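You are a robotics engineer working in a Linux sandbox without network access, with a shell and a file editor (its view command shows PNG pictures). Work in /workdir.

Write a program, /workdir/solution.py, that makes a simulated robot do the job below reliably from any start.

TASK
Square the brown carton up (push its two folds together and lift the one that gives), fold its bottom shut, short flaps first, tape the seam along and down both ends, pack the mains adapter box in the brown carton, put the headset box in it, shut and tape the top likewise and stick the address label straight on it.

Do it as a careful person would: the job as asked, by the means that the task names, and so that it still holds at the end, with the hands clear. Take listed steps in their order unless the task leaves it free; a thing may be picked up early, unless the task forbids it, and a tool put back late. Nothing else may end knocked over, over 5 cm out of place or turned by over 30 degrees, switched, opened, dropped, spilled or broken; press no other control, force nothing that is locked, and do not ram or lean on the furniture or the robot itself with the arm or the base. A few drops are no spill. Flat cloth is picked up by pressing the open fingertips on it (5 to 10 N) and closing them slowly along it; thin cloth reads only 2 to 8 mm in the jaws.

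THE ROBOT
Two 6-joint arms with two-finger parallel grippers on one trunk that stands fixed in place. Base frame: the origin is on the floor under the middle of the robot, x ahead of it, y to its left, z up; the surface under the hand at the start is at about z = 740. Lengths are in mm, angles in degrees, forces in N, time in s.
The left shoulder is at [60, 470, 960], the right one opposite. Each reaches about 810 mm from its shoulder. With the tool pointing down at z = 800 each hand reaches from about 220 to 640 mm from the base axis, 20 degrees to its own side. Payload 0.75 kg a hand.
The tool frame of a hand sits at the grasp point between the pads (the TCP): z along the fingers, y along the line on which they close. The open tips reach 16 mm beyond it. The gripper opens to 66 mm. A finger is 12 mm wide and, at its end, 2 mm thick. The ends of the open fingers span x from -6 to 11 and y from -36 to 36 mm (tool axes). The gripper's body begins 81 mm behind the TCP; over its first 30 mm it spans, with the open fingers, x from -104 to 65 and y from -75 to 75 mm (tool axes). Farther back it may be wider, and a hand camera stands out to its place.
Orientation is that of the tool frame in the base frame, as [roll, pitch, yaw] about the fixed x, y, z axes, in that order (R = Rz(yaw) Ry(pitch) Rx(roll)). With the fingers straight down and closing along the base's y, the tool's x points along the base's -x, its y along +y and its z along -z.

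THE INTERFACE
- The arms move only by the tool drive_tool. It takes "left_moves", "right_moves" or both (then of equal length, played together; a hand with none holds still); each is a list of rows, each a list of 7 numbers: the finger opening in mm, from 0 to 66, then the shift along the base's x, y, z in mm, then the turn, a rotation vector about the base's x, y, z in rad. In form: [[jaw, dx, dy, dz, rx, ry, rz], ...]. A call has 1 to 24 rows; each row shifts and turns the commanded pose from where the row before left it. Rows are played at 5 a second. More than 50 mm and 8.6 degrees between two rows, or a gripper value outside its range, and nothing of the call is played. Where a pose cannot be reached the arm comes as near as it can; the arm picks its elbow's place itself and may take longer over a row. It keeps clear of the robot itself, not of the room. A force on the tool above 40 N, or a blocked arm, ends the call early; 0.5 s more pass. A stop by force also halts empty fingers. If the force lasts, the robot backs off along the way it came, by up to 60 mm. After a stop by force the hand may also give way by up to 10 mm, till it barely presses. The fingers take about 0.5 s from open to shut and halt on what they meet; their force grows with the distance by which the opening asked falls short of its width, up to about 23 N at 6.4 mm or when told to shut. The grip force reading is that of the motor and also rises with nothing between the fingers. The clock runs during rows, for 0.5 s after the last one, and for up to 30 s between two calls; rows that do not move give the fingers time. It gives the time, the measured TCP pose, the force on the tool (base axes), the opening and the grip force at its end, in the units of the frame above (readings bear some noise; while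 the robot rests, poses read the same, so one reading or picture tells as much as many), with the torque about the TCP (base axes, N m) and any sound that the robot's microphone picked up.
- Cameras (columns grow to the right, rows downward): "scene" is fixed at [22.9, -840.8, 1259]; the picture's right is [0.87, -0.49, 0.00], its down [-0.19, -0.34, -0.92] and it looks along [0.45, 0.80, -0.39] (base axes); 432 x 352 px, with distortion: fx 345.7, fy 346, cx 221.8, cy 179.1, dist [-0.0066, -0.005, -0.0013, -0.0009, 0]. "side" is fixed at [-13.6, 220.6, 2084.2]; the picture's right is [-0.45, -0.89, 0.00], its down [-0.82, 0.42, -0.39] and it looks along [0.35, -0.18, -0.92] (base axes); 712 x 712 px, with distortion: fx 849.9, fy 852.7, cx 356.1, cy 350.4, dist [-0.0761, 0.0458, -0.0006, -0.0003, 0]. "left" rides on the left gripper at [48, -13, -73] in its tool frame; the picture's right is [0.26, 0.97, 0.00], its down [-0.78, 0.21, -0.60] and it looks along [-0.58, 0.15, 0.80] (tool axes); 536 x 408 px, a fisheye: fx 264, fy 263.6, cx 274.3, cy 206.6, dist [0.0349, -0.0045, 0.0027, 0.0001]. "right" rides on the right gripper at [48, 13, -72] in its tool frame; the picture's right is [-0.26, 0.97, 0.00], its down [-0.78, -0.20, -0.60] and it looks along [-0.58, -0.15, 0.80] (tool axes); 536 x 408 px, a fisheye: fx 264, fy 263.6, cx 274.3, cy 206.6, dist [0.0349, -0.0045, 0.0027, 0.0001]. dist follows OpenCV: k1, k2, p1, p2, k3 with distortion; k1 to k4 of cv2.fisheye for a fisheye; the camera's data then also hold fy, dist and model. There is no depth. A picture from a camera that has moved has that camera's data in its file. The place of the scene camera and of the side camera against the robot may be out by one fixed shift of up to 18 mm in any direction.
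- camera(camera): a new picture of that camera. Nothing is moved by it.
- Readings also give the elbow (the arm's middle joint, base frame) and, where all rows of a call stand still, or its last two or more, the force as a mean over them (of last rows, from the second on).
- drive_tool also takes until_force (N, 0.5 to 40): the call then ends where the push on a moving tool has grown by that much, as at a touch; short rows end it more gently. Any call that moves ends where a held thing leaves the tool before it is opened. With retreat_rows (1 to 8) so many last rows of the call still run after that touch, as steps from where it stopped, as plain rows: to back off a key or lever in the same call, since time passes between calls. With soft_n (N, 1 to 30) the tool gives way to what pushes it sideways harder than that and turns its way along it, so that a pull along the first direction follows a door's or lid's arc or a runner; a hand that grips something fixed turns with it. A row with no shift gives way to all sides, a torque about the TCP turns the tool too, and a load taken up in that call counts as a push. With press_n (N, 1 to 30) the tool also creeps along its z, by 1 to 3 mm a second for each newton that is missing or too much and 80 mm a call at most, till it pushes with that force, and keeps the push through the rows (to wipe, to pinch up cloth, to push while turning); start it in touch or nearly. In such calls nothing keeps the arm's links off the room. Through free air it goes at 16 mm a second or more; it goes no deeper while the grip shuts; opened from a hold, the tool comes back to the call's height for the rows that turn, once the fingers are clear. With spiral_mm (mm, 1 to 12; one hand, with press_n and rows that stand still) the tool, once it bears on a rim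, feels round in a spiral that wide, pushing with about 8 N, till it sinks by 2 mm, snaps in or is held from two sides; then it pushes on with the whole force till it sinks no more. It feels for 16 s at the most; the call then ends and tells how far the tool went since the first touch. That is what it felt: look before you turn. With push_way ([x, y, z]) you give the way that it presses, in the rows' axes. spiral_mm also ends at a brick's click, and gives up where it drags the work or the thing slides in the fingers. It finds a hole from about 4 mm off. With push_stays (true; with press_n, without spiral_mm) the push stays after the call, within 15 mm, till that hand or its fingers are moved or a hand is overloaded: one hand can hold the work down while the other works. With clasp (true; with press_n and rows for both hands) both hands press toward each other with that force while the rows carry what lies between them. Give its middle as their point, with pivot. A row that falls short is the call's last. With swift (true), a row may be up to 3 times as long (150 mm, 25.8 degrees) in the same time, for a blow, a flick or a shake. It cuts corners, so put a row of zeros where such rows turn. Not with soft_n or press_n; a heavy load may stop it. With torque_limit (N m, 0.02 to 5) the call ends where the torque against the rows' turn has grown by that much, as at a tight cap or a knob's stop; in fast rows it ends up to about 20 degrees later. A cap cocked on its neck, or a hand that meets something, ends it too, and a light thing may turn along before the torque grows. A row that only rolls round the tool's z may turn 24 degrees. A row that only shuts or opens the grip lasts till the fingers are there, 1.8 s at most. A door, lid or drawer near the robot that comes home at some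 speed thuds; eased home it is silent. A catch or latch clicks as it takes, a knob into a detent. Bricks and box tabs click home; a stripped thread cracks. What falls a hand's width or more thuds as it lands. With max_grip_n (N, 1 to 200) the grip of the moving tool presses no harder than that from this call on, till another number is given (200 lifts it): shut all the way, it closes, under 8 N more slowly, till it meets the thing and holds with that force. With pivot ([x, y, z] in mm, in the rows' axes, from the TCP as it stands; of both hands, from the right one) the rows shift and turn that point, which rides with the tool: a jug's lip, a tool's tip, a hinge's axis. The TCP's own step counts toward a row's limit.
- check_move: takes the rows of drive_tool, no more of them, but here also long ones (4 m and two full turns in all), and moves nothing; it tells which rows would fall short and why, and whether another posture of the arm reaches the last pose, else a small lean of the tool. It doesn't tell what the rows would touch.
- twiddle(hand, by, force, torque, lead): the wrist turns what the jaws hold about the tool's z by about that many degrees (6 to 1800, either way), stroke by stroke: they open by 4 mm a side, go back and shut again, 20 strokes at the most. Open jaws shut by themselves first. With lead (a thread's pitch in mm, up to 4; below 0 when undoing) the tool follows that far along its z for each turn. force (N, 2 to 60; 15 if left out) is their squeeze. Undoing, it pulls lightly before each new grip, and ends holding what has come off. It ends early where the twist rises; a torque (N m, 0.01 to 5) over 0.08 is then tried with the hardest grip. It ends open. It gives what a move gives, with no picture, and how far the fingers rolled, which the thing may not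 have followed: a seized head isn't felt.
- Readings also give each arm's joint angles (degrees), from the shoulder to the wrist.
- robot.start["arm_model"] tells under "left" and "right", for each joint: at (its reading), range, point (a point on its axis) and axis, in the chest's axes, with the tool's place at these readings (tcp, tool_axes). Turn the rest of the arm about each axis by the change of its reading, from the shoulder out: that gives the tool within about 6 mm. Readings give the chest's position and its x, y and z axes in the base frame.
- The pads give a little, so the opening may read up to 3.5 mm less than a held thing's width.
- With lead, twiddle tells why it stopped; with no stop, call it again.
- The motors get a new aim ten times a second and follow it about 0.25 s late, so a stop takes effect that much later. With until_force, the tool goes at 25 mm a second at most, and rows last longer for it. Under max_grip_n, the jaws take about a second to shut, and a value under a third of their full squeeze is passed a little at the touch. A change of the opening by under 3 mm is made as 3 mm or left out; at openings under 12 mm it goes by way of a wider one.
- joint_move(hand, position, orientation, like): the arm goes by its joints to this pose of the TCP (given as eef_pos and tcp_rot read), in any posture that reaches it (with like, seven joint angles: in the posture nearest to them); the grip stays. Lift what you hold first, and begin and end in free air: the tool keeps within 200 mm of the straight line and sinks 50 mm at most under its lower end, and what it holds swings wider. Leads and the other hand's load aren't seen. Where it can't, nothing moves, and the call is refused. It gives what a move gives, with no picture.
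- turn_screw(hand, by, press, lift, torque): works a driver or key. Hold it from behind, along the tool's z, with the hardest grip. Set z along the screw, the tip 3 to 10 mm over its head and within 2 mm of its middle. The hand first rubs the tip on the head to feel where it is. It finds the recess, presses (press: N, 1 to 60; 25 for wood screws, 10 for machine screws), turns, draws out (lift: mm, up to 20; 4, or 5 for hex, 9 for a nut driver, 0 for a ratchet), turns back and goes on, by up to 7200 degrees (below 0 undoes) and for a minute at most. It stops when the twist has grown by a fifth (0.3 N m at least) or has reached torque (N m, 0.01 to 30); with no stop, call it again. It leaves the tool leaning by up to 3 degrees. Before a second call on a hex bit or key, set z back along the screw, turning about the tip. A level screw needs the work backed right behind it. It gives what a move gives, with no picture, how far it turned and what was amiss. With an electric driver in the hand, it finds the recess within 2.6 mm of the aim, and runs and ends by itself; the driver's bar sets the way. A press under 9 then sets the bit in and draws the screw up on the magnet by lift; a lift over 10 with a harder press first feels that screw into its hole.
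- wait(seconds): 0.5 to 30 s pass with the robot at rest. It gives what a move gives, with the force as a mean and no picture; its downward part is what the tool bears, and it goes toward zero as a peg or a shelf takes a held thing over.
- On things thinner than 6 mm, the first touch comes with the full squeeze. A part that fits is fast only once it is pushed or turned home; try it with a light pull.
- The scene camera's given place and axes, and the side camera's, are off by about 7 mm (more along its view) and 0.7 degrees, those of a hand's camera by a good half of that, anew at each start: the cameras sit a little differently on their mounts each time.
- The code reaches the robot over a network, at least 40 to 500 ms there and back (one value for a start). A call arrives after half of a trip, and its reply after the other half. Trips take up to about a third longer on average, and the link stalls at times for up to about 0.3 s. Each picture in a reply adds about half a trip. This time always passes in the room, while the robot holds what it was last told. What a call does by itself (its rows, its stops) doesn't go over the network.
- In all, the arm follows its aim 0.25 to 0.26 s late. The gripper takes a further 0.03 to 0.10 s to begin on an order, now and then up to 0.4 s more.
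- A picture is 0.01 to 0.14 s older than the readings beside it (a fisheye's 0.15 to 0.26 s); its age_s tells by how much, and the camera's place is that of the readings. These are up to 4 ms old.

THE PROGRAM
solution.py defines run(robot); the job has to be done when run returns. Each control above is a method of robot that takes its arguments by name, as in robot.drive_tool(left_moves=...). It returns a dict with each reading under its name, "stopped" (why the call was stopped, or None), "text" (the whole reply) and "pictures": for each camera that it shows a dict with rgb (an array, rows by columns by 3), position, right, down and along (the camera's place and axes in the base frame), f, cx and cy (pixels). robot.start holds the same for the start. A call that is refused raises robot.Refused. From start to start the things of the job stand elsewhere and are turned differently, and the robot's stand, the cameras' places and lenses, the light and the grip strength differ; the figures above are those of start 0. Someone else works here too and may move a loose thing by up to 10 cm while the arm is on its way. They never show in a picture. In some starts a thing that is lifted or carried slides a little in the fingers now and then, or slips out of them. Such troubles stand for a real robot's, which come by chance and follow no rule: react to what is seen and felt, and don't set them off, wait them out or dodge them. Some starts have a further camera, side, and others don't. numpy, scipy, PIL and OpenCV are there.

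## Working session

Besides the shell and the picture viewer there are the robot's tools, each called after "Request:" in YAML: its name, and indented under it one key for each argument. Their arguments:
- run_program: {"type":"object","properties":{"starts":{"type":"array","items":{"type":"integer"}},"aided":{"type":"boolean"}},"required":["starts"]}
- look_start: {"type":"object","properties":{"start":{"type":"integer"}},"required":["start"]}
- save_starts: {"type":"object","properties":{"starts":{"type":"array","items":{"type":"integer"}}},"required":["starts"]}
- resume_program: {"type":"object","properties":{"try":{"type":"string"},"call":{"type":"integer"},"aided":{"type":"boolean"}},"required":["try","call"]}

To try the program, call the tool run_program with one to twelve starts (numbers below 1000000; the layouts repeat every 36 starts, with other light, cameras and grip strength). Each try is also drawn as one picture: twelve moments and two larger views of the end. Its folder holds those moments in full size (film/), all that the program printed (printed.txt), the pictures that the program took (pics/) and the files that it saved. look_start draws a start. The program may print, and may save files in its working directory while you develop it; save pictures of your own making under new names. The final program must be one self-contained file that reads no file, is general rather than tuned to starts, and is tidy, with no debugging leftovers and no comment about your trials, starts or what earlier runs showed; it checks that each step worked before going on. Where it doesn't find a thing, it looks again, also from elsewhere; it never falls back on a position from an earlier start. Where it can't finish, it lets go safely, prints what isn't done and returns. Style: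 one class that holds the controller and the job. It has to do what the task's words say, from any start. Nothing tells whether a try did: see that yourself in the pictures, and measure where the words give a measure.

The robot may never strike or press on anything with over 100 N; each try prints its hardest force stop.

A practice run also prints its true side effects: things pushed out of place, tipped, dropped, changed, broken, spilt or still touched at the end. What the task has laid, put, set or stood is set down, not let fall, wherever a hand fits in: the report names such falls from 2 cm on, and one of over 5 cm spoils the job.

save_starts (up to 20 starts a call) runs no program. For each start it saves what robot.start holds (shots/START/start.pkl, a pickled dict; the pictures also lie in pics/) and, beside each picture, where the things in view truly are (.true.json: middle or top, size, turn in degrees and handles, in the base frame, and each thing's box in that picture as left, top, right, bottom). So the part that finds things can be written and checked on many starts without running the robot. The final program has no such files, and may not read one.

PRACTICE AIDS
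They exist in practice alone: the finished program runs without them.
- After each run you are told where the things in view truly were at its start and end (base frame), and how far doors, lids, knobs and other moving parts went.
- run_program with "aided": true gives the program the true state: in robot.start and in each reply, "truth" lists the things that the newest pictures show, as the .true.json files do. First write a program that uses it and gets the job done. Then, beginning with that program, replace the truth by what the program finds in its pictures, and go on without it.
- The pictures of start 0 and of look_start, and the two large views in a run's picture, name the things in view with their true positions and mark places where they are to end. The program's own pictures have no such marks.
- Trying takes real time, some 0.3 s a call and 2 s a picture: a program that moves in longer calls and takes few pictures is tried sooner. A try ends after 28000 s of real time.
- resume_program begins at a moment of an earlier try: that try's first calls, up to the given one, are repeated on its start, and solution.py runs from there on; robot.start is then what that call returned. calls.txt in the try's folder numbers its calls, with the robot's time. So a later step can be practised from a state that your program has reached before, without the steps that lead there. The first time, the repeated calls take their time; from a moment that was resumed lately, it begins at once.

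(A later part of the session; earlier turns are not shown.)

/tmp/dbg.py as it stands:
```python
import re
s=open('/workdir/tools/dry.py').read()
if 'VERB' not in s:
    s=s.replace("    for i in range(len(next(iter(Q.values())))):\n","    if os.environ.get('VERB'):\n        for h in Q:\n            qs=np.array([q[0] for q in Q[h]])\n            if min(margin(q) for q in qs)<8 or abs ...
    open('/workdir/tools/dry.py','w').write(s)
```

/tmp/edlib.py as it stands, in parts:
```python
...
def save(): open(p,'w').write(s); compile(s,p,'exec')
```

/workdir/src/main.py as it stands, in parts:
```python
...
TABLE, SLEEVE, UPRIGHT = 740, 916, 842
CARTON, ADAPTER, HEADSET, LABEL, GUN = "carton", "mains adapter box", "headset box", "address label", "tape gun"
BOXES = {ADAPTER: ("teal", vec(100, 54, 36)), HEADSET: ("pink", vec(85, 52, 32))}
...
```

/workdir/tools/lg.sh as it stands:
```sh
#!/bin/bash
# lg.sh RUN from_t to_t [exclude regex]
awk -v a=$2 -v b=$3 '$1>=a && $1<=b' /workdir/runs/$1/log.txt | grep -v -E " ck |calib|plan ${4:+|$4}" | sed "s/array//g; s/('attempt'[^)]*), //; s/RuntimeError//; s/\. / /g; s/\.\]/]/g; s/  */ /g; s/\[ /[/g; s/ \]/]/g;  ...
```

```bash
cd /workdir; ls runs/096_start163 runs/096_start163/film; grep -n "swing(" src/main.py | cut -c1-170; sed -n 776,842p src/main.py
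```

```text
runs/096_start163:
calls.txt
ck_0.pkl
ck_1.pkl
film
film.png
log.txt
pics
printed.txt
s032_take_box_scene.jpg
s045_fail_scene.jpg
s046_fail_side.jpg
s050_fail_scene.jpg
s051_fail_side.jpg
s053_fail_scene.jpg
s054_fail_side.jpg
s058_fail_scene.jpg
s059_fail_side.jpg
s061_fail_scene.jpg
s062_fail_side.jpg
solution.py
start.pkl
v001.pkl
v002.pkl
v003.pkl
v004.pkl
v005.pkl
v006.pkl
v007.pkl
v008.pkl
v009.pkl
v010.pkl
v011.pkl
v012.pkl
v013.pkl
v014.pkl
v015.pkl

runs/096_start163/film:
00_0s.png
01_10s.png
02_21s.png
03_27s.png
04_60s.png
05_72s.png
06_84s.png
07_101s.png
08_109s.png
09_110s.png
10_118s.png
11_121s.png
322:    def swing(self, left=None, right=None):
767:            self.swing(self.viewpoint("left", *left), self.viewpoint("right", *right))
803:            self.swing(**self.viewpoints(hands, target, 370, 42, change))
826:                self.swing(**self.viewpoints([hand], vec(*spot, TABLE), 380, 15))
836:            self.swing(**{hand: hover()})
859:        self.swing(**{hand: press(hand, 0, 90) for hand in hands})
887:        self.swing(*(at_fold(hand, 0, 0, 14, 110) for hand in HANDS))
938:        self.swing(right=grip(fold + 70 * Z, lying(slope), 66, 70))
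964:        self.swing(*(pinch(hand, self.carton[:2], *self.carton[2:4], 44, 90, 8) for hand in HANDS))
991:        self.swing(*(on_flap(hand, self.carton, 0, 56, 0, 46, 70, True) for hand in HANDS))
1031:            self.swing(self.pinch_long_flap(side, self.carton[5 + side], 36, max(self.carton[5 + side], 0), 0, 80))
1046:                self.swing(right=over_short_flaps(110, 64, 52))
1057:        self.swing(right=on_far_flap(far, 80))
1070:        self.swing(on_near_flap(self.carton[4], 70))
1101:            self.swing(right=self.at_gun(twist, 50, 130))
1140:        self.swing(right=self.at_gun(twist, 0, 110, 50))
1189:        self.swing(from_afar(-30, 53, 50))
1212:        self.swing(*(clasp(hand, self.carton, 90, 25) for hand in HANDS))
1230:        self.swing(*(clasp(hand, 940, 0, 40, 0, 30) for hand in HANDS))
1252:        self.swing(*(pinch(hand, 0, 40, 80) for hand in HANDS))
1269:        self.swing(self.at_box(name, grasp, TABLE + 100, 66))
1290:        self.swing(self.at_box(name, grasp, TABLE + 100, 66))
1300:        self.swing(self.at_box(name, grasp, TABLE + 130, 0))
1312:        self.swing(inside(entry - 15, 205, 0, 15))
1333:        self.swing(self.at_feeder(grasp, 50, 65, wide))
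1348:        self.swing(held(25, 10, 0, 60), self.finger_on_top(150, -30, 120))
1409:            self.swing(right=self.roller(200, 20, 85))
1495:            self.swing(self.rest_pose("left"))
1522:        self.swing(*(self.viewpoint(hand, self.at(80 * SIDE[hand], 0, -15), self.carton[2] + turn, 50, 330)
1543:            self.swing(right=self.roller(200, 20, 85))
1566:        self.swing(self.viewpoint("left", self.at(0, 0, -60), self.carton[2], 10, 330))
1571:        self.swing(right=self.rest_pose("right"))
1616:        self.swing(right=self.rest_pose("right"))
1628:            self.swing(right=self.finger_on_top(*place[:2], 110))
1662:        self.swing(*map(self.rest_pose, HANDS))
    def viewpoints(self, hands, target, distance, tilt, change=0):
        """Poses from which hands see a target from their own side, or from so far round it."""
        poses = {}
        for hand in hands:
            way = target - SHOULDER[hand]
            poses[hand] = self.viewpoint(hand, target, math.degrees(math.atan2(way[1], way[0])) + SIDE[hand] * change,
                                         tilt, distance)
        return poses

    def fit_carton(self, views, skew=2, long=2, short=2):
        """Fit the carton, given the doubt about its skew and flaps; search widely if that fits badly."""
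        spread, reaches = vec(20, 20, 8, skew, long, short, long, short), (36, 24, 14, 8, 5, 4, 4)
        fits, guess = [self.fit(views, self.carton_shape, self.carton, spread, reaches)], self.carton
        if fits[0][2] < 0.85:
            sweeps = [np.pad(grid(*[range(-100, 101, 25)] * 2, (-20, 0, 20)), ((0, 0), (0, 5)))]
            sweeps += [np.outer(range(-90, 91, 15), np.eye(8)[i]) for i in range(3, 8) if spread[i] > 5]
            for steps in 2 * sweeps:
                guess = max((option for option in guess + steps if option[3] > -5 and -50 < min(option[4:])
                             and max(option[3:]) < 100), default=guess,
                            key=lambda option: self.coverage(views, self.carton_shape(option)) - 5 * norm(option - self.carton))
            fits.append(self.fit(views, self.carton_shape, guess, spread, reaches))
        return max(fits, key=lambda fit: fit[1] * fit[2] ** 2)

    def look_at_carton(self, hands=HANDS, **doubt):
        """Measure the carton, and look from elsewhere as long as it is unclear."""
        target, views = self.at(0, 0, -20 if self.top else 30), []
        for change in (0, 30, -25):
            self.swing(**self.viewpoints(hands, target, 370, 42, change))
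            views += self.snap(*hands)
            if len(views) > 1:
                carton, agree, share = self.fit_carton(views, **doubt)
                if agree > 80 and share > 0.7:
                    self.assume(carton, self.top)
                    return views
        raise RuntimeError("the carton does not look as it should")

    def glance(self, hands=HANDS, **doubt):
        """Make sure, from where the hands hover, that the carton is still there."""
        if self.trial is None:
            carton, agree, share = self.fit_carton(self.snap(*hands), **doubt)
            moved = norm(carton[:2] - self.carton[:2])
            self.expect(agree > 30 and moved < 30 and share > 0.38 + moved / 90, "the carton has moved")
            self.assume(carton, self.top)

    def look_for(self, name, hand):
        """Find a thing again: from where the hand is, then from above its last place, then all about."""
        last = self.things.get(name)
        spots = [] if last is None else [None, last[:2]]
        for spot in spots + [vec(x, -y * SIDE[hand]) for x, y in ((380, 300), (560, 300), (420, 60), (420, 540))]:
            if spot is not None:
                self.swing(**self.viewpoints([hand], vec(*spot, TABLE), 380, 15))
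            place = self.find(name, self.snap(hand), last)
            if place is not None:
                self.things[name] = place
                return last is not None and norm(place[:2] - last[:2]) < 12 and abs(wrap(place[2] - last[2], 180)) < 8
        raise RuntimeError(f"the {name} is not to be seen")

    def close_in(self, name, hand, hover):
        """Bring a hand to hover() until a look from there finds the thing where it was thought to be."""
        for _ in range(4):
            self.swing(**{hand: hover()})
            if self.look_for(name, hand):
                return
        raise RuntimeError(f"the {name} does not stay in one place")

    # ---------------------------------------------------------------- erecting the carton
```

```bash
cd /workdir; python3 - <<'E'
from PIL import Image
a=Image.open('runs/096_start163/s045_fail_scene.jpg'); b=Image.open('runs/096_start163/s046_fail_side.jpg')
print(a.size,b.size)
W=Image.new('RGB',(a.width+b.width,max(a.height,b.height)));W.paste(a,(0,0));W.paste(b,(a.width,0));W.save('/tmp/x.png')
E
cat tools/dbg.py | head -120
```

```text
(432, 352) (712, 712)
"""dev subclass: logs pictures+truth, checkpoints, watchdog"""
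import sys,os,pickle,time,glob,threading,traceback; sys.path.insert(0,'/workdir/src')
import main; from main import *
np.set_printoptions(precision=1,suppress=True,linewidth=200)
def watchdog(limit):
    def end(): print('WATCHDOG'); sys.stdout.flush(); os._exit(3)
    t=threading.Timer(limit,end); t.daemon=True; t.start()
class Spy:
    def __init__(s,robot,owner): s._r=robot; s._o=owner; s.start=robot.start; s.Refused=robot.Refused
    def __getattr__(s,n):
        def call(**k):
            r=getattr(s._r,n)(**k); s._o.calls+=1
            for t in r.get('truth') or []: s._o.T[t['name'].replace('brown carton ','').replace('brown ','')]=dict(t,t=r.get('time_s',s._o.reading['time_s']))
            return r
        return call
class Dbg(Packer):
    def __init__(s,robot,limit=900,load=None):
        watchdog(limit); s.T={}; s.calls=0; s.n=0; s.log=open('log.txt','w',buffering=1)
        if load is None: pickle.dump(robot.start,open('start.pkl','wb')); super().__init__(Spy(robot,s))
        else: s.restore(robot,load)
    def restore(s,robot,load):
        s.__dict__.update(pickle.load(open(glob.glob('/workdir/runs/%s/ck_%s.pkl'%load)[0],'rb'))); s.robot=Spy(robot,s); s.reading=robot.start
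    def ck(s,name):
        pickle.dump({k:v for k,v in s.__dict__.items() if k not in('robot','reading','log','trace','pics')},open('ck_%s.pkl'%name,'wb')); s.say('ck',name,'call',s.calls)
    def say(s,*a): print('%4.0f'%s.reading['time_s'],*a,file=s.log)
    def develop(s,hand,rgb,read):
        v=super().develop(hand,rgb,read); s.n+=1; v['n']=s.n
        pickle.dump(dict(hand=hand,rgb=cv2.imencode('.png',np.ascontiguousarray(rgb))[1],read=read,T=dict(s.T),t=s.reading['time_s'],by=[f.name for f in traceback.extract_stack() if f.filename.endswith('main.py')],
            state={k:getattr(s,k) for k in('offset','mount','tint','top','carton','things','grip')}),open('v%03d.pkl'%s.n,'wb'))
        return v
    # ---- truth logging
    G=(np.eye(2),np.zeros(2),0.)
    def mine(s,p): R,t,dy=s.G; return np.r_[R@vec(*p[:2])+t,p[2]+dy]
    def true_carton(s):
        T=s.T; c=(vec(*T['carton']['centre'])+vec(*T['back wall']['centre']))/2
        return s.mine(np.r_[c[:2],T['carton']['yaw']]),c[2]
    def flaps(s): return ' '.join('%s%.0f'%(''.join(w[0] for w in k.split()[:2]),v['now']) for k,v in sorted(s.T.items(),key=lambda kv:kv[0].split()[1:]+[kv[0]]) if 'now' in v and ('flap' in k or k=='left wall') and abs(v['now'])>2.5)
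    def shot(s,tag,cams=('scene',)):
        if s.trial is not None: return
        for c in cams:
            if c in s.robot.start["pictures"] or c!="side": cv2.imwrite('s%03d_%s_%s.jpg'%(s.calls,tag,c),s.robot.camera(camera=c)['pictures'][c]['rgb'][...,::-1])
        try: c,z=s.true_carton(); s.say(' .',tag,c,'z%.0f'%z,'tilt',s.T['carton']['tilt'],s.flaps(),s.heard[-60:]); s.heard=''
        except KeyError: s.say(' .',tag)
    def calibrate(s,views):
        super().calibrate(views)
        if 'back wall' in s.T:
            c=s.true_carton()[0]; dy=wrap(s.carton[2]-c[2],180); R=rot(Z,dy)[:2,:2]; s.G=(R,s.carton[:2]-R@c[:2],dy); s.say('calib',s.offset,'gauge',s.G[1],'%.1f'%dy)
    def look_at_carton(s,*a,**k):
        try: return super().look_at_carton(*a,**k)
        finally:
            try: c,z=s.true_carton(); e=s.carton[:3]-c; e[2]=wrap(e[2],180); s.say('look',s.carton.round(),'err',e,'z%.0f'%z,s.flaps(),'fit',s.lastfit)
            except KeyError: s.say('look',s.carton.round(),'fit',s.lastfit)
    def fit(s,*a,**k): r=super().fit(*a,**k); s.lastfit=(r[1],round(r[2],2)); return r
    def find(s,name,*a,**k):
        p=super().find(name,*a,**k); t=s.T.get('blue tape gun' if name==GUN else name)
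        e=None if p is None or t is None else p-s.mine(vec(*t['centre'][:2],t['yaw']+90*(name==LABEL)))
        if e is not None: e[2]=wrap(e[2],180)
        s.say('find',name,p,'err',e,s.lastfit); return p
    def inspect_tape(s):
        r=super().inspect_tape(); s.say('tape',*[''.join('?' if x!=x else str(int(np.clip(x*20+.5,0,9))) for x in a) for a in r],s.flaps(),s.lastfit); return r
    def make_plan(s): t=time.process_time(); r=super().make_plan(); s.say('plan',s.plan,'edge',s.edge,'cpu %.0f'%(time.process_time()-t)); return r
    def measure_grip(s):
        try: super().measure_grip()
        finally:
            p,R=s.grip; s.say('grip',p,'beta %.1f'%math.degrees(math.asin(R[0,2])),'y',R[:,1].round(2).tolist(),s.lastfit)
    trace=(); pics=('scene',)
    def play(s,paths,**k):
        try: super().play(paths,**k)
        finally:
            st=[f for f in traceback.extract_stack() if f.filename.endswith('main.py')]; w=[f for f in st if f.name in s.trace]
            if w:
                loc=lambda v:np.array([v@s.along,v@s.across,v[2]]).round().astype(int)
                def one(h):
                    p,R=s.tool(h); return '%s tip%s lag%s F%s g%.1f'%(h[0],loc(s.fingertip(h)-s.at(0,0,0)),loc(p+R@TIP-s.fingertip(h)),loc(vec(*s.reading[h+'_ft_force'])),s.gap(h))
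                line=' | '.join(map(one,paths)); heard=s.heard[-30:]; s.heard=''
                if w[-1].name in s.pics:
                    cv2.imwrite('s%03d_L%d.jpg'%(s.calls,w[-1].lineno),s.robot.camera(camera='scene')['pictures']['scene']['rgb'][...,::-1])
                    try: e=-s.err(s.carton); line+=' C%s %s'%(np.r_[loc(np.r_[e[:2],0])[:2],round(e[2])].astype(int),s.flaps())
                    except TypeError: pass
                    g=s.T.get('blue tape gun')
                    if w[-1].name=='tape_motion' and g and g.get('handles') and s.reading['time_s']-g['t']<1:
                        h=g['handles'][0]; h=h if isinstance(h,list) else h.get('centre') or h.get('point') or h.get('position'); c=s.true_carton()[0]; ac=heading(c[2]+90)*np.sign(heading(c[2]+90)@s.across)
                        M=lambda p:(np.r_[s.mine(np.r_[p[:2],0])[:2]-c[:2],0])@ac
                        line=line.replace(' C[',' G[b%.0f lean%.0f t%d] C['%(M(g['centre'])+1.48*(M(g['centre'])-M(h)),math.degrees((M(g['centre'])-M(h))/95),g['tilt']))
                s.say('  L%d'%w[-1].lineno,line,heard)
    adopt=True
    def err(s,carton):
        try: e=carton[:3]-s.true_carton()[0]; e[2]=wrap(e[2],180); return e
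        except KeyError: return None
    def glance(s,hands=HANDS,**k):
        if s.trial is not None: return
        was=s.carton; who=traceback.extract_stack()[-2].name
        try: super().glance(hands,**k); ok=''
        except RuntimeError:
            ok='REJECT'
            if s.adopt: raise
        finally: s.say('glance',who,s.lastcarton[0].round(),'err',s.err(s.lastcarton[0]),'was',s.err(was),s.lastcarton[1:],s.flaps())
        if not s.adopt and not(who=='take' and was[6]>80) and norm(was[:2]-s.carton[:2])<15: s.assume(was,s.top)
    def fit_carton(s,*a,**k): r=super().fit_carton(*a,**k); s.lastcarton=(r[0],r[1],round(r[2],2)); s.lastfit=s.lastcarton[1:]; return r
    def lag(s,hand):
        l=super().lag(hand)
        if s.trial is None and not s.trace: s.say('  lag',hand,vec(l@s.along,l@s.across,l[2]),'at',((s.goal[hand][0]-s.at(0,0,0))@rot(Z,s.carton[2])).round(),s.heard[-30:]); s.heard=''
        return l
    def is_packed(s,name): r=super().is_packed(name); t=s.T.get(name,{}); s.say('packed',name,r,((vec(*t['centre'])-s.at(0,0,0))@rot(Z,s.carton[2])).round() if t else '',t.get('yaw'),t.get('tilt')); return r
    def plan_opening(s,**k): r=super().plan_opening(**k); s.say('opening',s.plan['opening'],{k[:5]:round(v) for k,v in s.clearances(r).items() if v<25}); return r
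    def park_motion(s,n,p):
        if s.trial is None: s.say('park',n,p)
        super().park_motion(n,p)
    def attempt(s,name,step):
        try: step()
        except Exception as e:
            s.say('FAIL',name,repr(e),[(f.name,f.lineno) for f in traceback.extract_tb(e.__traceback__) if f.filename.endswith('main.py')],'call',s.calls); print('FAIL',name,repr(e)[:120]); s.shot('fail',('scene','side'))
            s.fails=getattr(s,'fails',0)+1
            if s.fails>=s.most or not isinstance(e,(RuntimeError,s.robot.Refused)): raise StopIteration
            return False
        names=[n for n,_ in Packer.steps(s)]
        if name in names: s.ck(str(names.index(name)))
        return True
    def steps(s): return super().steps()[s.span]
    def go(s,first=0,last=99,most=4):
```

View /tmp/x.png

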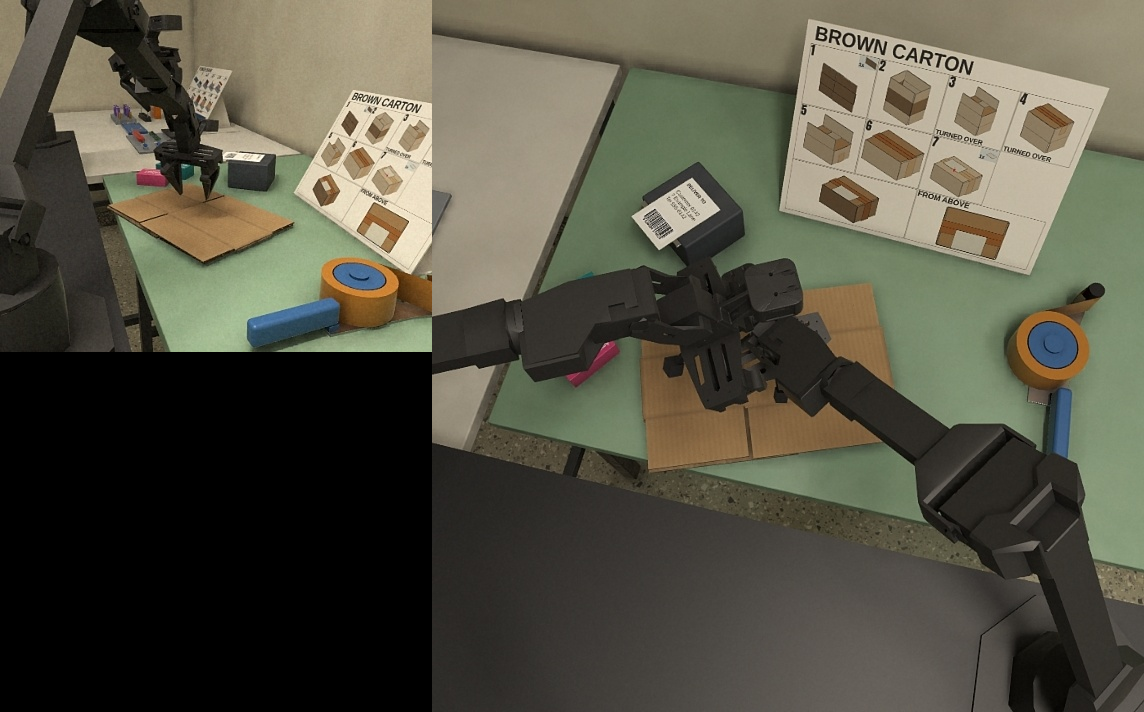

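```bash
cd /workdir; W=190 tools/lg.sh 096_start169 20 215 "look " | head -60; sed -n 1259,1320p src/main.py; sed -n 1438,1472p src/main.py
```

```text
 32 find ADP [223.4 113 -83.8] err [2.2 -1.2 -1.2] (22, 1.0)
 32 find HDS [352.5 128.1 9.1] err [2.4 0.9 -0.3] (99, 0.81)
 32 find address label [540.1 61.4 9.8] err [0.5 -2.1 -0.6] (69, 0.19)
 32 find tape gun [461.6 -540.1 20.5] err [-1.1 1 0.1] (328, 0.95)
 32 opening [0 0 0 0] {'mains': 11, 'tape ': 20, 'stand': 11}
 48 L1288 l tip[-349 34 116] lag[-1 0 0] F[8 1 -2] g66.0 
 50 find ADP [225.1 114.9 -84.2] err [3.9 0.7 -1.6] (50, 0.86)
 57 L1290 l tip[-325 9 117] lag[-1 2 0] F[-8 2 1] g66.0 
 59 L1292 l tip[-331 0 45] lag[-1 1 2] F[1 0 2] g66.0 
 60 L1293 l tip[-331 0 20] lag[0 0 0] F[1 0 2] g66.0 
 60 FAIL make room ('a move was cut short (left hand out of reach, approached as far as the arm can)') [('clear_the_way', 1471), ('park', 1456), ('take_box', 1293)] call 32
 60 fail [413.8 -187.9 -55.6] z746  
 76 opening [0 0 0 0] {'mains': 11, 'tape ': 19, 'stand': 11}
 86 L1288 l tip[-350 35 115] lag[-1 1 2] F[7 0 -2] g66.0 
 88 find ADP [225.5 115 -84] err [4.3 0.7 -1.4] (47, 0.81)
 89 L1290 l tip[-351 35 115] lag[0 1 2] F[4 0 -2] g66.0 
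 90 L1292 l tip[-362 17 46] lag[1 0 1] F[1 0 3] g66.0 
 93 L1293 l tip[-362 16 17] lag[0 1 0] F[0 0 7] g58.0 
 93 FAIL make room ('the ADP is not between the fingers') [('clear_the_way', 1471), ('park', 1456), ('take_box', 1294), ('expect', 361)] call 49
 93 fail [413.8 -187.9 -55.6] z746  
 106 opening [0 0 0 0] {'mains': 11, 'tape ': 20, 'stand': 11}
 119 L1288 l tip[-344 34 116] lag[1 -2 0] F[-1 -1 1] g66.0 
 121 find ADP [221.3 116.1 -83] err [0.1 2.8 -0.4] (56, 0.93)
 122 L1290 l tip[-347 30 116] lag[1 -1 0] F[9 1 -2] g66.0 
 124 L1292 l tip[-356 11 44] lag[0 -1 3] F[2 0 2] g66.0 
 126 L1293 l tip[-356 11 14] lag[0 -1 3] F[-1 0 6] g58.8 
 126 FAIL make room ('the ADP is not between the fingers') [('clear_the_way', 1471), ('park', 1456), ('take_box', 1294), ('expect', 361)] call 66
 126 fail [413.8 -187.9 -55.6] z746  
 144 opening [0 0 0 0] {'mains': 11, 'tape ': 19, 'stand': 11}
 160 L1288 l tip[-341 31 116] lag[-3 -2 0] F[7 0 -2] g66.0 
 161 find ADP [223.8 116.2 -83.8] err [3.6 2.9 -1.2] (48, 0.98)
 162 L1290 l tip[-341 32 117] lag[-1 -2 0] F[-6 -1 1] g66.0 
 164 L1292 l tip[-354 12 48] lag[2 -1 -1] F[2 0 3] g66.0 
 166 L1293 l tip[-354 12 16] lag[1 -1 0] F[-1 1 7] g58.5 
 166 FAIL make room ('the ADP is not between the fingers') [('clear_the_way', 1471), ('park', 1456), ('take_box', 1294), ('expect', 361)] call 84
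 166 fail [413.8 -187.9 -55.6] z746  
 179 opening [0 0 0 0] {'mains': 11, 'tape ': 20, 'stand': 11}
 193 L1288 l tip[-364 43 117] lag[0 -1 0] F[7 0 -3] g66.0 
 194 find ADP [225.9 114 -83.9] err [4.7 1.7 -1.3] (46, 0.78)
 202 L1290 l tip[-335 16 118] lag[-1 1 -1] F[-8 1 0] g66.0 
 204 L1292 l tip[-341 5 46] lag[0 2 1] F[1 1 2] g66.0 
 206 L1293 l tip[-343 5 15] lag[2 2 2] F[3 -1 6] g54.8 
 210 L1296 l tip[-329 27 186] lag[-1 0 1] F[1 -1 -5] g54.8 
 210 take_box [413.8 -187.9 -55.6] z746  
 210 park ADP [340 260 -3]
    def at_box(self, name, grasp, z, jaw, more=0):
        """The left hand across a box whose foot is at height z. The grasp is the box's place, the hand's
        roll away from what stands beside it, and how far behind its middle the box is held."""
        *middle, yaw, roll, behind = grasp
        ahead, tilt = heading(yaw), 15 * (name == ADAPTER) + more
        aside = max(0, z - TABLE - 30) * sin(roll) * heading(yaw - 90)
        point = vec(*middle, z + BOXES[name][1][2] - 18) - behind * ahead + aside
        return self.pose(point, rot(ahead, roll) @ frame(lean(ahead, tilt), -ahead), jaw, part=16 * Z)

    def pick_motion(self, name, grasp):
        self.swing(self.at_box(name, grasp, TABLE + 100, 66))
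        self.move([self.at_box(name, grasp, TABLE + z, jaw) for z, jaw in ((50, 66), (0, 66), (170, 0))])

    def box_grasp(self, name, behinds):
        """The grasp by which the hand takes a box most easily; not one that has gone wrong before."""
        def dislike(grasp):
            return (abs(wrap(grasp[2] + 40)) / 200 + abs(grasp[3]) / 3 + abs(grasp[4]) / 15
                    + 8 * sum(norm(grasp - failed) < 8 for failed in self.failed_grasps))

        grasps = [np.r_[self.things[name][:2], wrap(self.things[name][2] + turn), roll, behind]
                  for turn in (0, 180) for roll in (-18, -9, 0, 9, 18) for behind in behinds]
        return self.choose(grasps, lambda grasp: self.pick_motion(name, grasp), dislike, ignore=[name], with_carton=True)[0]

    def pick_cost(self, name, **rehearsal):
        """How hard a box is to take for packing from where it lies beside the carton."""
        return self.rehearse(lambda: self.pick_motion(name, self.box_grasp(name, [BEHIND[name]])),
                             ignore=[name], with_carton=True, **rehearsal)[0]

    def take_box(self, name, behinds):
        self.close_in(name, "left", lambda: self.at_box(name, self.box_grasp(name, behinds), TABLE + 100, 66))
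        grasp = self.box_grasp(name, behinds)
        self.swing(self.at_box(name, grasp, TABLE + 100, 66))
        self.failed_grasps.append(grasp)
        self.move(self.at_box(name, grasp, TABLE + 30, 66))
        self.move([self.at_box(name, grasp, TABLE, jaw) for jaw in (66, 0, 0, 0)], step=10)
        self.expect(45 < self.gap("left") < 58, f"the {name} is not between the fingers")
        self.held["left"], self.behind = name, self.failed_grasps.pop()[4]
        self.move(self.at_box(name, grasp, TABLE + 170, 0), step=12)

    def park_motion(self, name, place):
        grasp = np.r_[place, 0, self.behind]
        self.swing(self.at_box(name, grasp, TABLE + 130, 0))
        self.move(self.at_box(name, grasp, TABLE + 20, 0))
        self.move([self.at_box(name, grasp, TABLE, jaw) for jaw in (0, 66, 66)], step=8)
        self.held["left"] = None
        self.move(self.at_box(name, grasp, TABLE + 130, 66))

    def pack_motion(self, name):
        """Lower a held box between the flaps and set it down in its half of the carton."""
        def inside(a, z, jaw, more=0):
            return self.at_box(name, np.r_[self.at(a, 0, 0)[:2], self.carton[2], 0, BEHIND[name]], TABLE + 7 + z, jaw, more)

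        entry, end = (24, 48) if name == ADAPTER else (-48, -56)
        self.swing(inside(entry - 15, 205, 0, 15))
        self.move([inside(entry, 140, 0, 4), inside(entry, 45, 0)], step=15)
        self.move([inside(end, 45, 0), inside(end, 1, 0), inside(end, 1, 66), inside(end, 1, 66)], step=8)
        self.held["left"] = None
        self.move([inside(end, 40, 66), inside(entry, 140, 66, 4), inside(entry - 15, 190, 66, 15)], step=15)

    # ---------------------------------------------------------------- label

    @staticmethod
    def parking_place(self, name, room):
        """A bare part of the table, outside the given room, from which a box can be taken again, and its cost."""
        def is_free(place):
            foot = placed(grid(*[np.linspace(-0.5, 0.5, 4)] * 2, (0.5,)) * BOXES[name][1], place, TABLE)
            cells = np.clip(np.round((foot[:, :2] - (XS[0], YS[0])) / 10).astype(int), 0, np.subtract(self.bare.shape, 1))
            return (self.bare[tuple(cells.T)].all() and low.query(foot)[0].min() > ROOM + 8
                    and all(gap > 15 for other, gap in self.clearances(foot).items() if other != name))

        low = KDTree(np.minimum(room[room[:, 2] < TABLE + 36 + ROOM], (math.inf, math.inf, TABLE + 18)))
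        places = filter(is_free, grid(XS[8:60:2], YS[80::2], range(-135, 91, 22)))
        return self.choose(places, lambda place: self.pick_motion(name, np.r_[place, 0, BEHIND[name]]),
                           lambda place: norm(place - (350, 300, -40)) / 70,
                           ignore=[name], with_carton=True, beside=self.plan["packing"])[:2]

    # ---------------------------------------------------------------- the job

    def park(self, name, place):
        if self.held["left"] != name:
            self.take_box(name, (0, -12, 12, -24, 24))
        self.things[name] = place
        self.park_motion(name, place)

    def clear_the_way(self):
        for name, hand in ((ADAPTER, "left"), (HEADSET, "left"), (LABEL, "left"), (GUN, "right")):
            if name not in self.things:
                self.look_for(name, hand)
        room = self.make_plan()
        for name in sorted(BOXES, key=lambda name: name != self.held["left"]):
            clearance = -ROOM if self.held["left"] == name else self.clearances(room)[name]
            staying = max(0, ROOM - clearance, 30 - 4 * clearance) + self.pick_cost(name, beside=self.plan["packing"])
            if staying > PARKING:
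                place, cost = self.parking_place(name, room)
                if cost < staying:
                    self.park(name, place)
```

```bash
cd /workdir; for s in 162 170 151 179; do echo == $s; grep -B7 "FAIL" runs/096_start$s/log.txt | grep -v -E " ck |calib|plan |  \. " | sed "s/array//g; s/('attempt'[^)]*), //; s/RuntimeError//; s/\. / /g; s/\.\]/]/g; s/  */ /g; s/\[ /[/g; s/mains adapter box/ADP/g; s/headset box/HDS/g" | cut -c1-170 | grep -v -E "L1288|L1290" | head -24; done
```

```text
== 162
 479 packed ADP False [-169 -99 -84] -180.0 0
 483 find ADP [357.9 174.5 1.9] err [-0.6 -1.2 1.2] (38, 0.62)
 486 L1292 l tip[-172 -84 -57] lag[0 2 2] F[-3 -8 2] g65.6 
 488 L1293 l tip[-171 -84 -88] lag[-1 3 3] F[-1 2 5] g58.4 
 488 FAIL pack the ADP ('the ADP is not between the fingers') [('<lambda>', 1682), ('pack', 1575), ('take_box', 1294), ('expect', 361)] call 274
--
 502 look [414 -13 -107 89 -10 -3 -11 1] err [3.4 0.4 -0.3] z792 bb90 fb90 lb90 rb90 bt-10 ft-10 lw91 fit (197, 0.92)
 507 packed ADP False [-167 -99 -84] 179.0 0
 514 find ADP [359.1 176.6 -0.5] err [0.7 1.9 -0.2] (67, 1.0)
 516 L1292 l tip[-158 -132 -55] lag[0 1 0] F[-3 -6 2] g66.0 
 518 L1293 l tip[-157 -131 -85] lag[-2 0 0] F[-1 2 4] g58.0 
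 518 FAIL pack the ADP ('the ADP is not between the fingers') [('<lambda>', 1682), ('pack', 1575), ('take_box', 1294), ('expect', 361)] call 295
== 170
 515 packed ADP False [-158 -119 -84] 34.0 0
 525 find ADP [343.9 190.1 34 ] err [2 -1.1 -0.7] (66, 1.0)
 528 L1292 l tip[-139 -138 -55] lag[-1 1 -1] F[-4 -5 3] g65.4 
 530 L1293 l tip[-138 -138 -85] lag[-1 1 0] F[1 1 6] g58.2 
 530 FAIL pack the ADP ('the ADP is not between the fingers') [('<lambda>', 1682), ('pack', 1575), ('take_box', 1294), ('expect', 361)] call 256
--
 545 look [407 -1 -109 89 -11 -3 -9 2] err [2.6 0.4 -0.5] z792 bb90 fb90 lb90 rb90 bt-11 ft-10 lw92 fit (194, 0.89)
 552 packed ADP False [-160 -120 -84] 33.0 0
 558 find ADP [340.2 192.2 33.1] err [-1.7 -1 -0.6] (49, 0.96)
 568 L1292 l tip[-141 -141 -55] lag[0 0 0] F[-3 -3 2] g65.9 
 571 L1293 l tip[-140 -142 -85] lag[-1 1 0] F[-2 0 4] g58.2 
 571 FAIL pack the ADP ('the ADP is not between the fingers') [('<lambda>', 1682), ('pack', 1575), ('take_box', 1294), ('expect', 361)] call 278
== 151
 26 opening [-40 0 0 0] {'mains': 10}
 44 find ADP [332 79.1 -77.9] err [0.2 -0.6 -0.6] (68, 0.96)
 46 L1292 l tip[-312 -50 45] lag[0 3 1] F[1 1 2] g65.9 
 48 L1293 l tip[-313 -50 15] lag[0 3 2] F[-2 -1 2] g0.0 
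 48 FAIL make room ('the ADP is not between the fingers') [('clear_the_way', 1471), ('park', 1456), ('take_box', 1294), ('expect', 361)] call 31
== 179
 70 L1296 l tip[-286 66 187] lag[0 2 0] F[0 -1 -6] g52.5 
 70 park ADP [360 340 -47]
 84 find HDS [329.5 233.9 83.6] err [2.2 0.3 -0.1] (54, 0.93)
 87 L1292 l tip[-336 189 59] lag[0 0 0] F[-4 -4 4] g65.3 
 87 FAIL make room ('a move was cut short (stopped in row 3 (left hand): the force on the tool passed its limit at 41 N (the readings are from after the stop); the comman
--
 97 opening [40 80 0 -25] {'heads': 22, 'addre': 18, 'tape ': 19, 'stand': -2}
 134 find HDS [331.2 239.5 84.2] err [3.9 5.9 0.4] (44, 0.9)
 136 L1292 l tip[-356 209 45] lag[1 -3 -1] F[0 1 6] g65.8 
 138 L1293 l tip[-355 209 40] lag[0 0 0] F[-3 -3 6] g64.6 
 138 FAIL make room ('a move was cut short (stopped in row 4 (left hand): the force on the tool passed its limit at 56 N (the readings are from after the stop); the comma
--
 416 L1076 l tip[-57 -7 4] lag[0 1 0] F[8 -4 16] g56.8 
 417 L1078 r tip[47 16 35] lag[3 1 0] F[-1 1 -4] g0.0 
 418 L1079 r tip[110 -44 56] lag[-1 1 -1] F[3 10 0] g0.0 
 426 look [345 -97 -43 92 85 90 91 90] err [2.7 1 -0.3] z866 bb90 fb90 lb90 rb90 lw92 fit (226, 0.93)
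 435 L1108 r tip[219 -272 -31] lag[1 2 2] F[3 3 2] g65.9 
 436 find tape gun [352.2 -422.7 8.7] err [-1.2 1.9 -0 ] (82, 0.96)
 436 FAIL shut and tape the bottom ('the right arm cannot reach [317 -446 857]') [('shut_and_tape', 1542), ('take_gun', 1112), ('move', 297), ('solve', 197)] call 195
```

```bash
cd /workdir; ls runs/096_start179/*fail*; W=230 tools/lg.sh 096_start179 20 175 "L12(88|90|96)" | cut -c1-230 | head -30; python3 - <<'E'
from PIL import Image
import glob
f=sorted(glob.glob('runs/096_start179/*fail*'))
a=Image.open(f[0]).crop((60,80,332,260)).resize((680,450)); b=Image.open(f[1]).crop((0,120,400,520)).resize((600,600))
W=Image.new('RGB',(a.width+b.width,max(a.height,b.height)));W.paste(a,(0,0));W.paste(b,(a.width,0));W.save('/tmp/x.png')
E
sed -n 1087,1149p src/main.py
```

```text
runs/096_start179/s042_fail_scene.jpg
runs/096_start179/s043_fail_side.jpg
runs/096_start179/s059_fail_scene.jpg
runs/096_start179/s060_fail_side.jpg
runs/096_start179/s195_fail_scene.jpg
runs/096_start179/s196_fail_side.jpg
 26 find ADP [236.2 159.8 -78.8] err [1.2 0.8 -0.6] (92, 0.99)
 26 find HDS [330.2 234.9 83.7] err [3 1.4 -0.1] (112, 0.84)
 26 find address label [423.1 212 9] err [1.9 -2.1 0.2] (32, 0.14)
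 26 find tape gun [351.6 -425.1 9.1] err [-1.9 -0.5 0.3] (282, 0.96)
 26 opening [40 80 0 -25] {'mains': -16, 'heads': 23, 'addre': 19, 'tape ': 19, 'stand': -2}
 62 find ADP [235.3 162.3 -78.8] err [0.3 3.3 -0.5] (71, 1.0)
 64 L1292 l tip[-285 69 48] lag[-1 -1 -1] F[1 1 2] g65.9 
 66 L1293 l tip[-286 68 17] lag[0 1 0] F[0 1 3] g52.5 
 70 take_box [308.1 -151.9 -63.2] z746  
 70 park ADP [360 340 -47]
 84 find HDS [329.5 233.9 83.6] err [2.2 0.3 -0.1] (54, 0.93)
 87 L1292 l tip[-336 189 59] lag[0 0 0] F[-4 -4 4] g65.3 
 87 FAIL make room ('a move was cut short (stopped in row 3 (left hand): the force on the tool passed its limit at 41 N (the readings are from after the stop); the commanded pose is now the measured one)') [('clear_the_way', 1471)
 87 fail [308.1 -151.9 -63.2] z746  
 97 look [308 -151 -63 2 2 -3 -0 -3] err [-0.2 0.4 -0.1] z746 fit (220, 0.93)
 97 opening [40 80 0 -25] {'heads': 22, 'addre': 18, 'tape ': 19, 'stand': -2}
 134 find HDS [331.2 239.5 84.2] err [3.9 5.9 0.4] (44, 0.9)
 136 L1292 l tip[-356 209 45] lag[1 -3 -1] F[0 1 6] g65.8 
 138 L1293 l tip[-355 209 40] lag[0 0 0] F[-3 -3 6] g64.6 
 138 FAIL make room ('a move was cut short (stopped in row 4 (left hand): the force on the tool passed its limit at 56 N (the readings are from after the stop); the commanded pose is now the measured one)') [('clear_the_way', 1471
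 138 fail [308.1 -151.9 -63.2] z746  
 151 look [308 -151 -63 2 3 -2 -1 -4] err [-0.1 0.5 -0.1] z746 fit (218, 0.92)
 151 opening [40 80 0 -25] {'heads': 23, 'addre': 18, 'tape ': 19, 'stand': -2}
    def gun_grip(pitch, u=-40, depth=0):
        """The TCP in the gun's frame, and the tool's axes in it."""
        return vec(u, -16.5, -depth), frame(vec(sin(pitch), 0, -cos(pitch)), X)

    def at_gun(self, twist, jaw, up=0, tip=0, tilt=0):
        """The right hand on the handle of the gun, which is tipped up about its nose."""
        place = self.things[GUN]
        point, axes = self.gun_grip(8, -38, -3)
        gun, nose = rot(Z, place[2]), placed(NOSE, place, GUN_Z)
        point = nose + rot(gun[:, 1], tip) @ gun @ (point - NOSE) + up * Z
        return self.pose(point, rot(gun[:, 1], -tilt) @ rot(Z, twist) @ gun @ axes, jaw, part=NOUGHT)

    def gun_twist(self):
        def motion(twist):
            self.swing(right=self.at_gun(twist, 50, 130))
            self.move(right=[self.at_gun(twist, 0), self.at_gun(twist, 0, 0, 39, 11), self.at_gun(twist, 0, 130, 39, 11)])

        return self.choose(range(-16, 17, 4), motion, lambda twist: abs(twist) / 6, ignore=[GUN])[0]

    def take_gun(self):
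        """Grip the handle lightly and tip the gun up till its tail lies against the hand, then grip hard."""
        self.close_in(GUN, "right", lambda: self.at_gun(self.gun_twist(), 66, 130))
        if self.gun_home is None or not self.gun_astray and norm((self.gun_home - self.things[GUN])[:2]) > 30:
            self.gun_home = self.things[GUN]
        twist, self.gun_astray = self.gun_twist(), True
        self.move(right=self.at_gun(twist, 50, 40))
        self.move(right=self.at_gun(twist, 50), step=10)
        self.move(right=[self.at_gun(twist, 0)] * 7, max_grip_n=18)
        self.expect(12 < self.gap("right") < 30, "the gun's handle is not between the fingers")
        self.move(right=[self.at_gun(twist, 0, 0, 0.78 * arc, arc ** 2 / 227) for arc in range(5, 51, 5)], step=8)
        self.move(right=[self.at_gun(twist, 0, 0, 39, 11)] * 4, max_grip_n=200)
        self.grip, self.held["right"] = self.gun_grip(54), GUN
        self.move(right=self.shifted("right", 30 * Z), step=8)
        self.move(right=self.shifted("right", 100 * Z))

    def measure_grip(self):
        """See how the gun really lies in the fingers."""
        def grip(values):
            point, axes = self.gun_grip(*values[:3])
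            return point, rot(X, values[3]) @ rot(Z, values[4]) @ axes

        def shape(values):
            point, axes = grip(values)
            return [("blue", (part - point) @ axes) for part in GUN_PARTS]

        values, agree, share = self.fit(self.snap("right"), shape, vec(53, -47, 2, 0, 0), vec(6, 10, 5, 1, 0.7),
                                        (50, 36, 24, 14, 8, 5, 4), lambda view, _: self.mount["right"], 0.2)
        self.expect(agree > 15 and share > 0.35, "the gun does not lie in the hand as it should")
        self.grip = grip(values)

    def put_gun_back(self):
        self.things[GUN] = self.gun_home + (self.grip[0][0] + 34) * heading(self.gun_home[2])
        twist, slid = self.gun_twist(), np.clip(self.grip[0][2] - 3, 0, 15)
        self.swing(right=self.at_gun(twist, 0, 110, 50))
        self.move(right=self.at_gun(twist, 0, 10 + slid, 50), step=15)
        self.move(right=[self.at_gun(twist, 0, slid, tip) for tip in range(45, -1, -5)], step=8)
        self.grip = self.held["right"] = None
        self.move(right=[self.at_gun(twist, jaw, slid) for jaw in (0, 50, 50, 50)])
        self.move(right=self.at_gun(twist, 66, 130))
        self.look_for(GUN, "right")
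        off = self.things[GUN] - self.gun_home
        self.gun_astray = norm(off[:2]) > 38 or abs(wrap(off[2])) > 22
```

View /tmp/x.png

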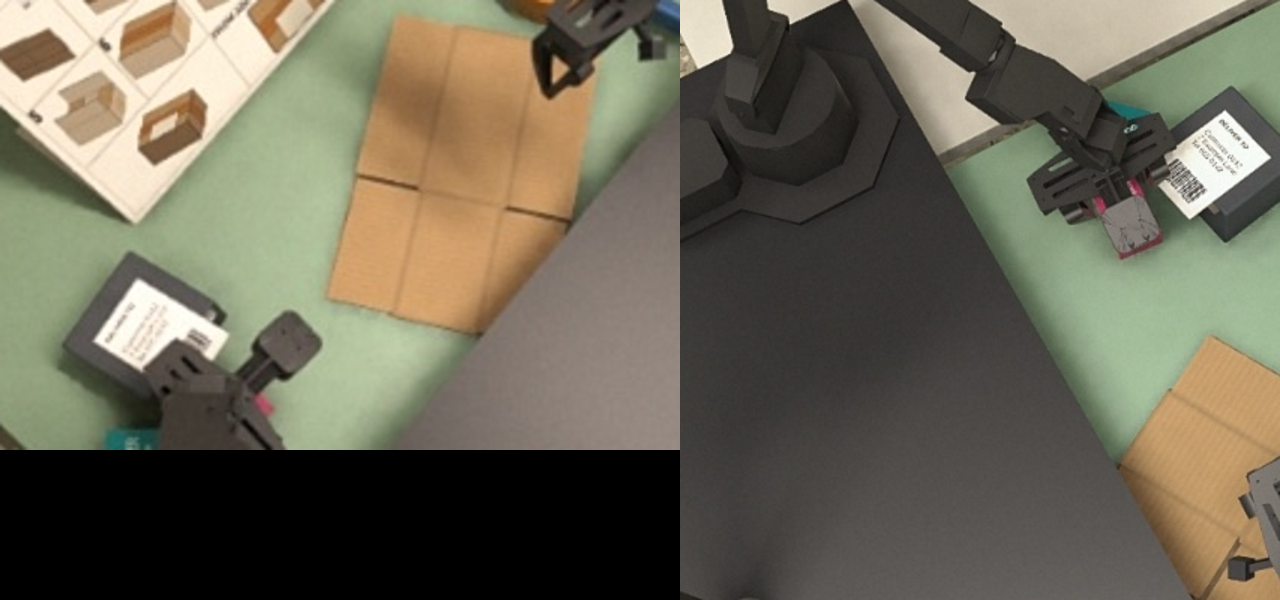

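```bash
cd /workdir; W=170 tools/lg.sh 096_start179 152 215 | head -14; grep -n "L129[23]" runs/096_start179/log.txt | cut -c1-100 | tail -4; cat tools/mock.py | head -60; cat tools/mall.sh
```

```text
 186 L1288 l tip[-359 198 115] lag[-1 -1 -1] F[8 2 -1] g65.9 
 187 find HDS [329.1 235.6 83.7] err [1.8 2 -0] (63, 1.0)
 189 L1290 l tip[-323 158 114] lag[0 1 0] F[2 1 4] g65.9 
 190 L1292 l tip[-313 177 44] lag[1 -1 0] F[-6 -2 3] g65.9 
 192 L1293 l tip[-309 177 20] lag[-3 0 -6] F[-5 -3 19] g53.3 
 196 L1296 l tip[-336 141 183] lag[1 0 1] F[-1 1 -4] g52.5 
 196 take_box [308.1 -151.9 -63.2] z746  
 196 park HDS [260 320 -69]
 210 look [308 -152 -63 2 3 -2 -1 -4] err [-0 0.3 -0.1] z746 fit (232, 0.92)
 210 opening [40 80 0 -25] {'addre': 18, 'tape ': 19, 'stand': -2}
210: 677   L1292 l tip[-431   54  -55] lag[ 0 -1  0] F[2 1 3] g65.4 
211: 679   L1293 l tip[-432   54  -86] lag[ 2 -1  1] F[ 0 -1  3] g52.5 
225: 714   L1292 l tip[-381  -29  -59] lag[ 1 -2  1] F[1 2 3] g65.9 
226: 716   L1293 l tip[-381  -29  -89] lag[ 1 -2  1] F[1 0 3] g49.9 
"""offline rehearsal of the plan on the 36 layouts"""
import sys; sys.path.insert(0,'/workdir/tools')
from rep import *
LOUD=os.environ.get('LOUD'); LAY=pickle.load(open('/workdir/tools/layouts.pkl','rb'))
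class M(Packer):
    loud=False
    def imagine(s,hand,w,like):
        if s.loud and s.depth==1:
            q,sl=s.solve(hand,*w[:3],like); st=sl+max(0,6-s.margin(hand,q))+.7*max(0,11-abs(q[4])); r={n[:9]:round(r) for n,r in s.clearances(s.hand_points(hand,q,w[3])).items() if r<(3 if n=='stand' else 15) and n not in BOXES}
            if st>2 or r: print('   ',[(f.name,f.lineno) for f in traceback.extract_stack() if f.filename.endswith('main.py') and f.name not in('move','swing','both','push','roll')][-1],hand,q.round(),'slack',sl,r)
        super().imagine(hand,w,like)
    depth=0
    def rehearse(s,*a,**k):
        s.depth+=1
        try: return super().rehearse(*a,**k)
        finally: s.depth-=1
    def choose(s,options,motion,dislike=lambda o:0,**k):
        o,c,p=super().choose(options,motion,dislike,**k)
        if s.trial is None:
            s.loud=LOUD; s.rehearse(lambda:motion(o),**k); s.loud=False; own=c-dislike(o)
            s.out.append('%s%s%s'%(motion.__qualname__.split('.')[1][5:7] if 'motion' in motion.__name__ else motion.__name__[:2].replace('<l','P'),','.join('%.0f'%x for x in np.ravel(o)),' !%.0f%s'%(own,{n[:4]:round(r) for n,r in s.clearances(p).items() if r<(3 if n=='stand' else 15) and n not in BOXES} or '') if own>4.5 else ''))
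        return o,c,p
    def take_box(s,name,behind): g=s.box_grasp(name,behind); s.out[-1]="TAKE"+name[0]+s.out[-1]
    def park_motion(s,*a): pass
def mock(n):
    st=pickle.load(open('/workdir/shots/%d/start.pkl'%n,'rb'))
    class R: start=st; Refused=RuntimeError
    s=M(R()); s.out=[]; L=LAY[n]; T={k.replace('brown ',''):v for k,v in L['T'].items()}; s.edge=L['edge']; s.things=true_things(T); f=true_flat(T); s.assume(np.r_[f,2],None)
    if GUN not in s.things: s.things[GUN]=vec(s.edge+240,L["end"]-850,10)
    s.backdrop=np.where(abs(YS-f[1])<230,s.edge+430,1000.)
    c=(grid(XS,YS)-f[:2])@rot(Z,f[2])[:2,:2]
    s.bare=(XS[:,None]>s.edge)&(YS<L['end']-5)&(XS[:,None]<np.minimum(s.backdrop,s.edge+560))&~(np.abs(c)<(190,130)).all(1).reshape(len(XS),-1)
    return s
if __name__=='__main__':
    for n in map(int,sys.argv[1:]) if sys.argv[1:] else range(36):
        s=mock(n); t=time.process_time()
        try: s.clear_the_way()
        except RuntimeError as e: s.out.append('FAIL '+str(e)[:20])
        print(n,'%.0fs'%(time.process_time()-t),' '.join(s.out).replace("'",''),flush=True)
export OMP_NUM_THREADS=1; cd /workdir; (timeout 560 python3 tools/mock.py $(seq 0 17) > /tmp/m1 2>&1 & timeout 560 python3 tools/mock.py $(seq 18 35) > /tmp/m2 2>&1; wait); cat /tmp/m1 /tmp/m2
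```

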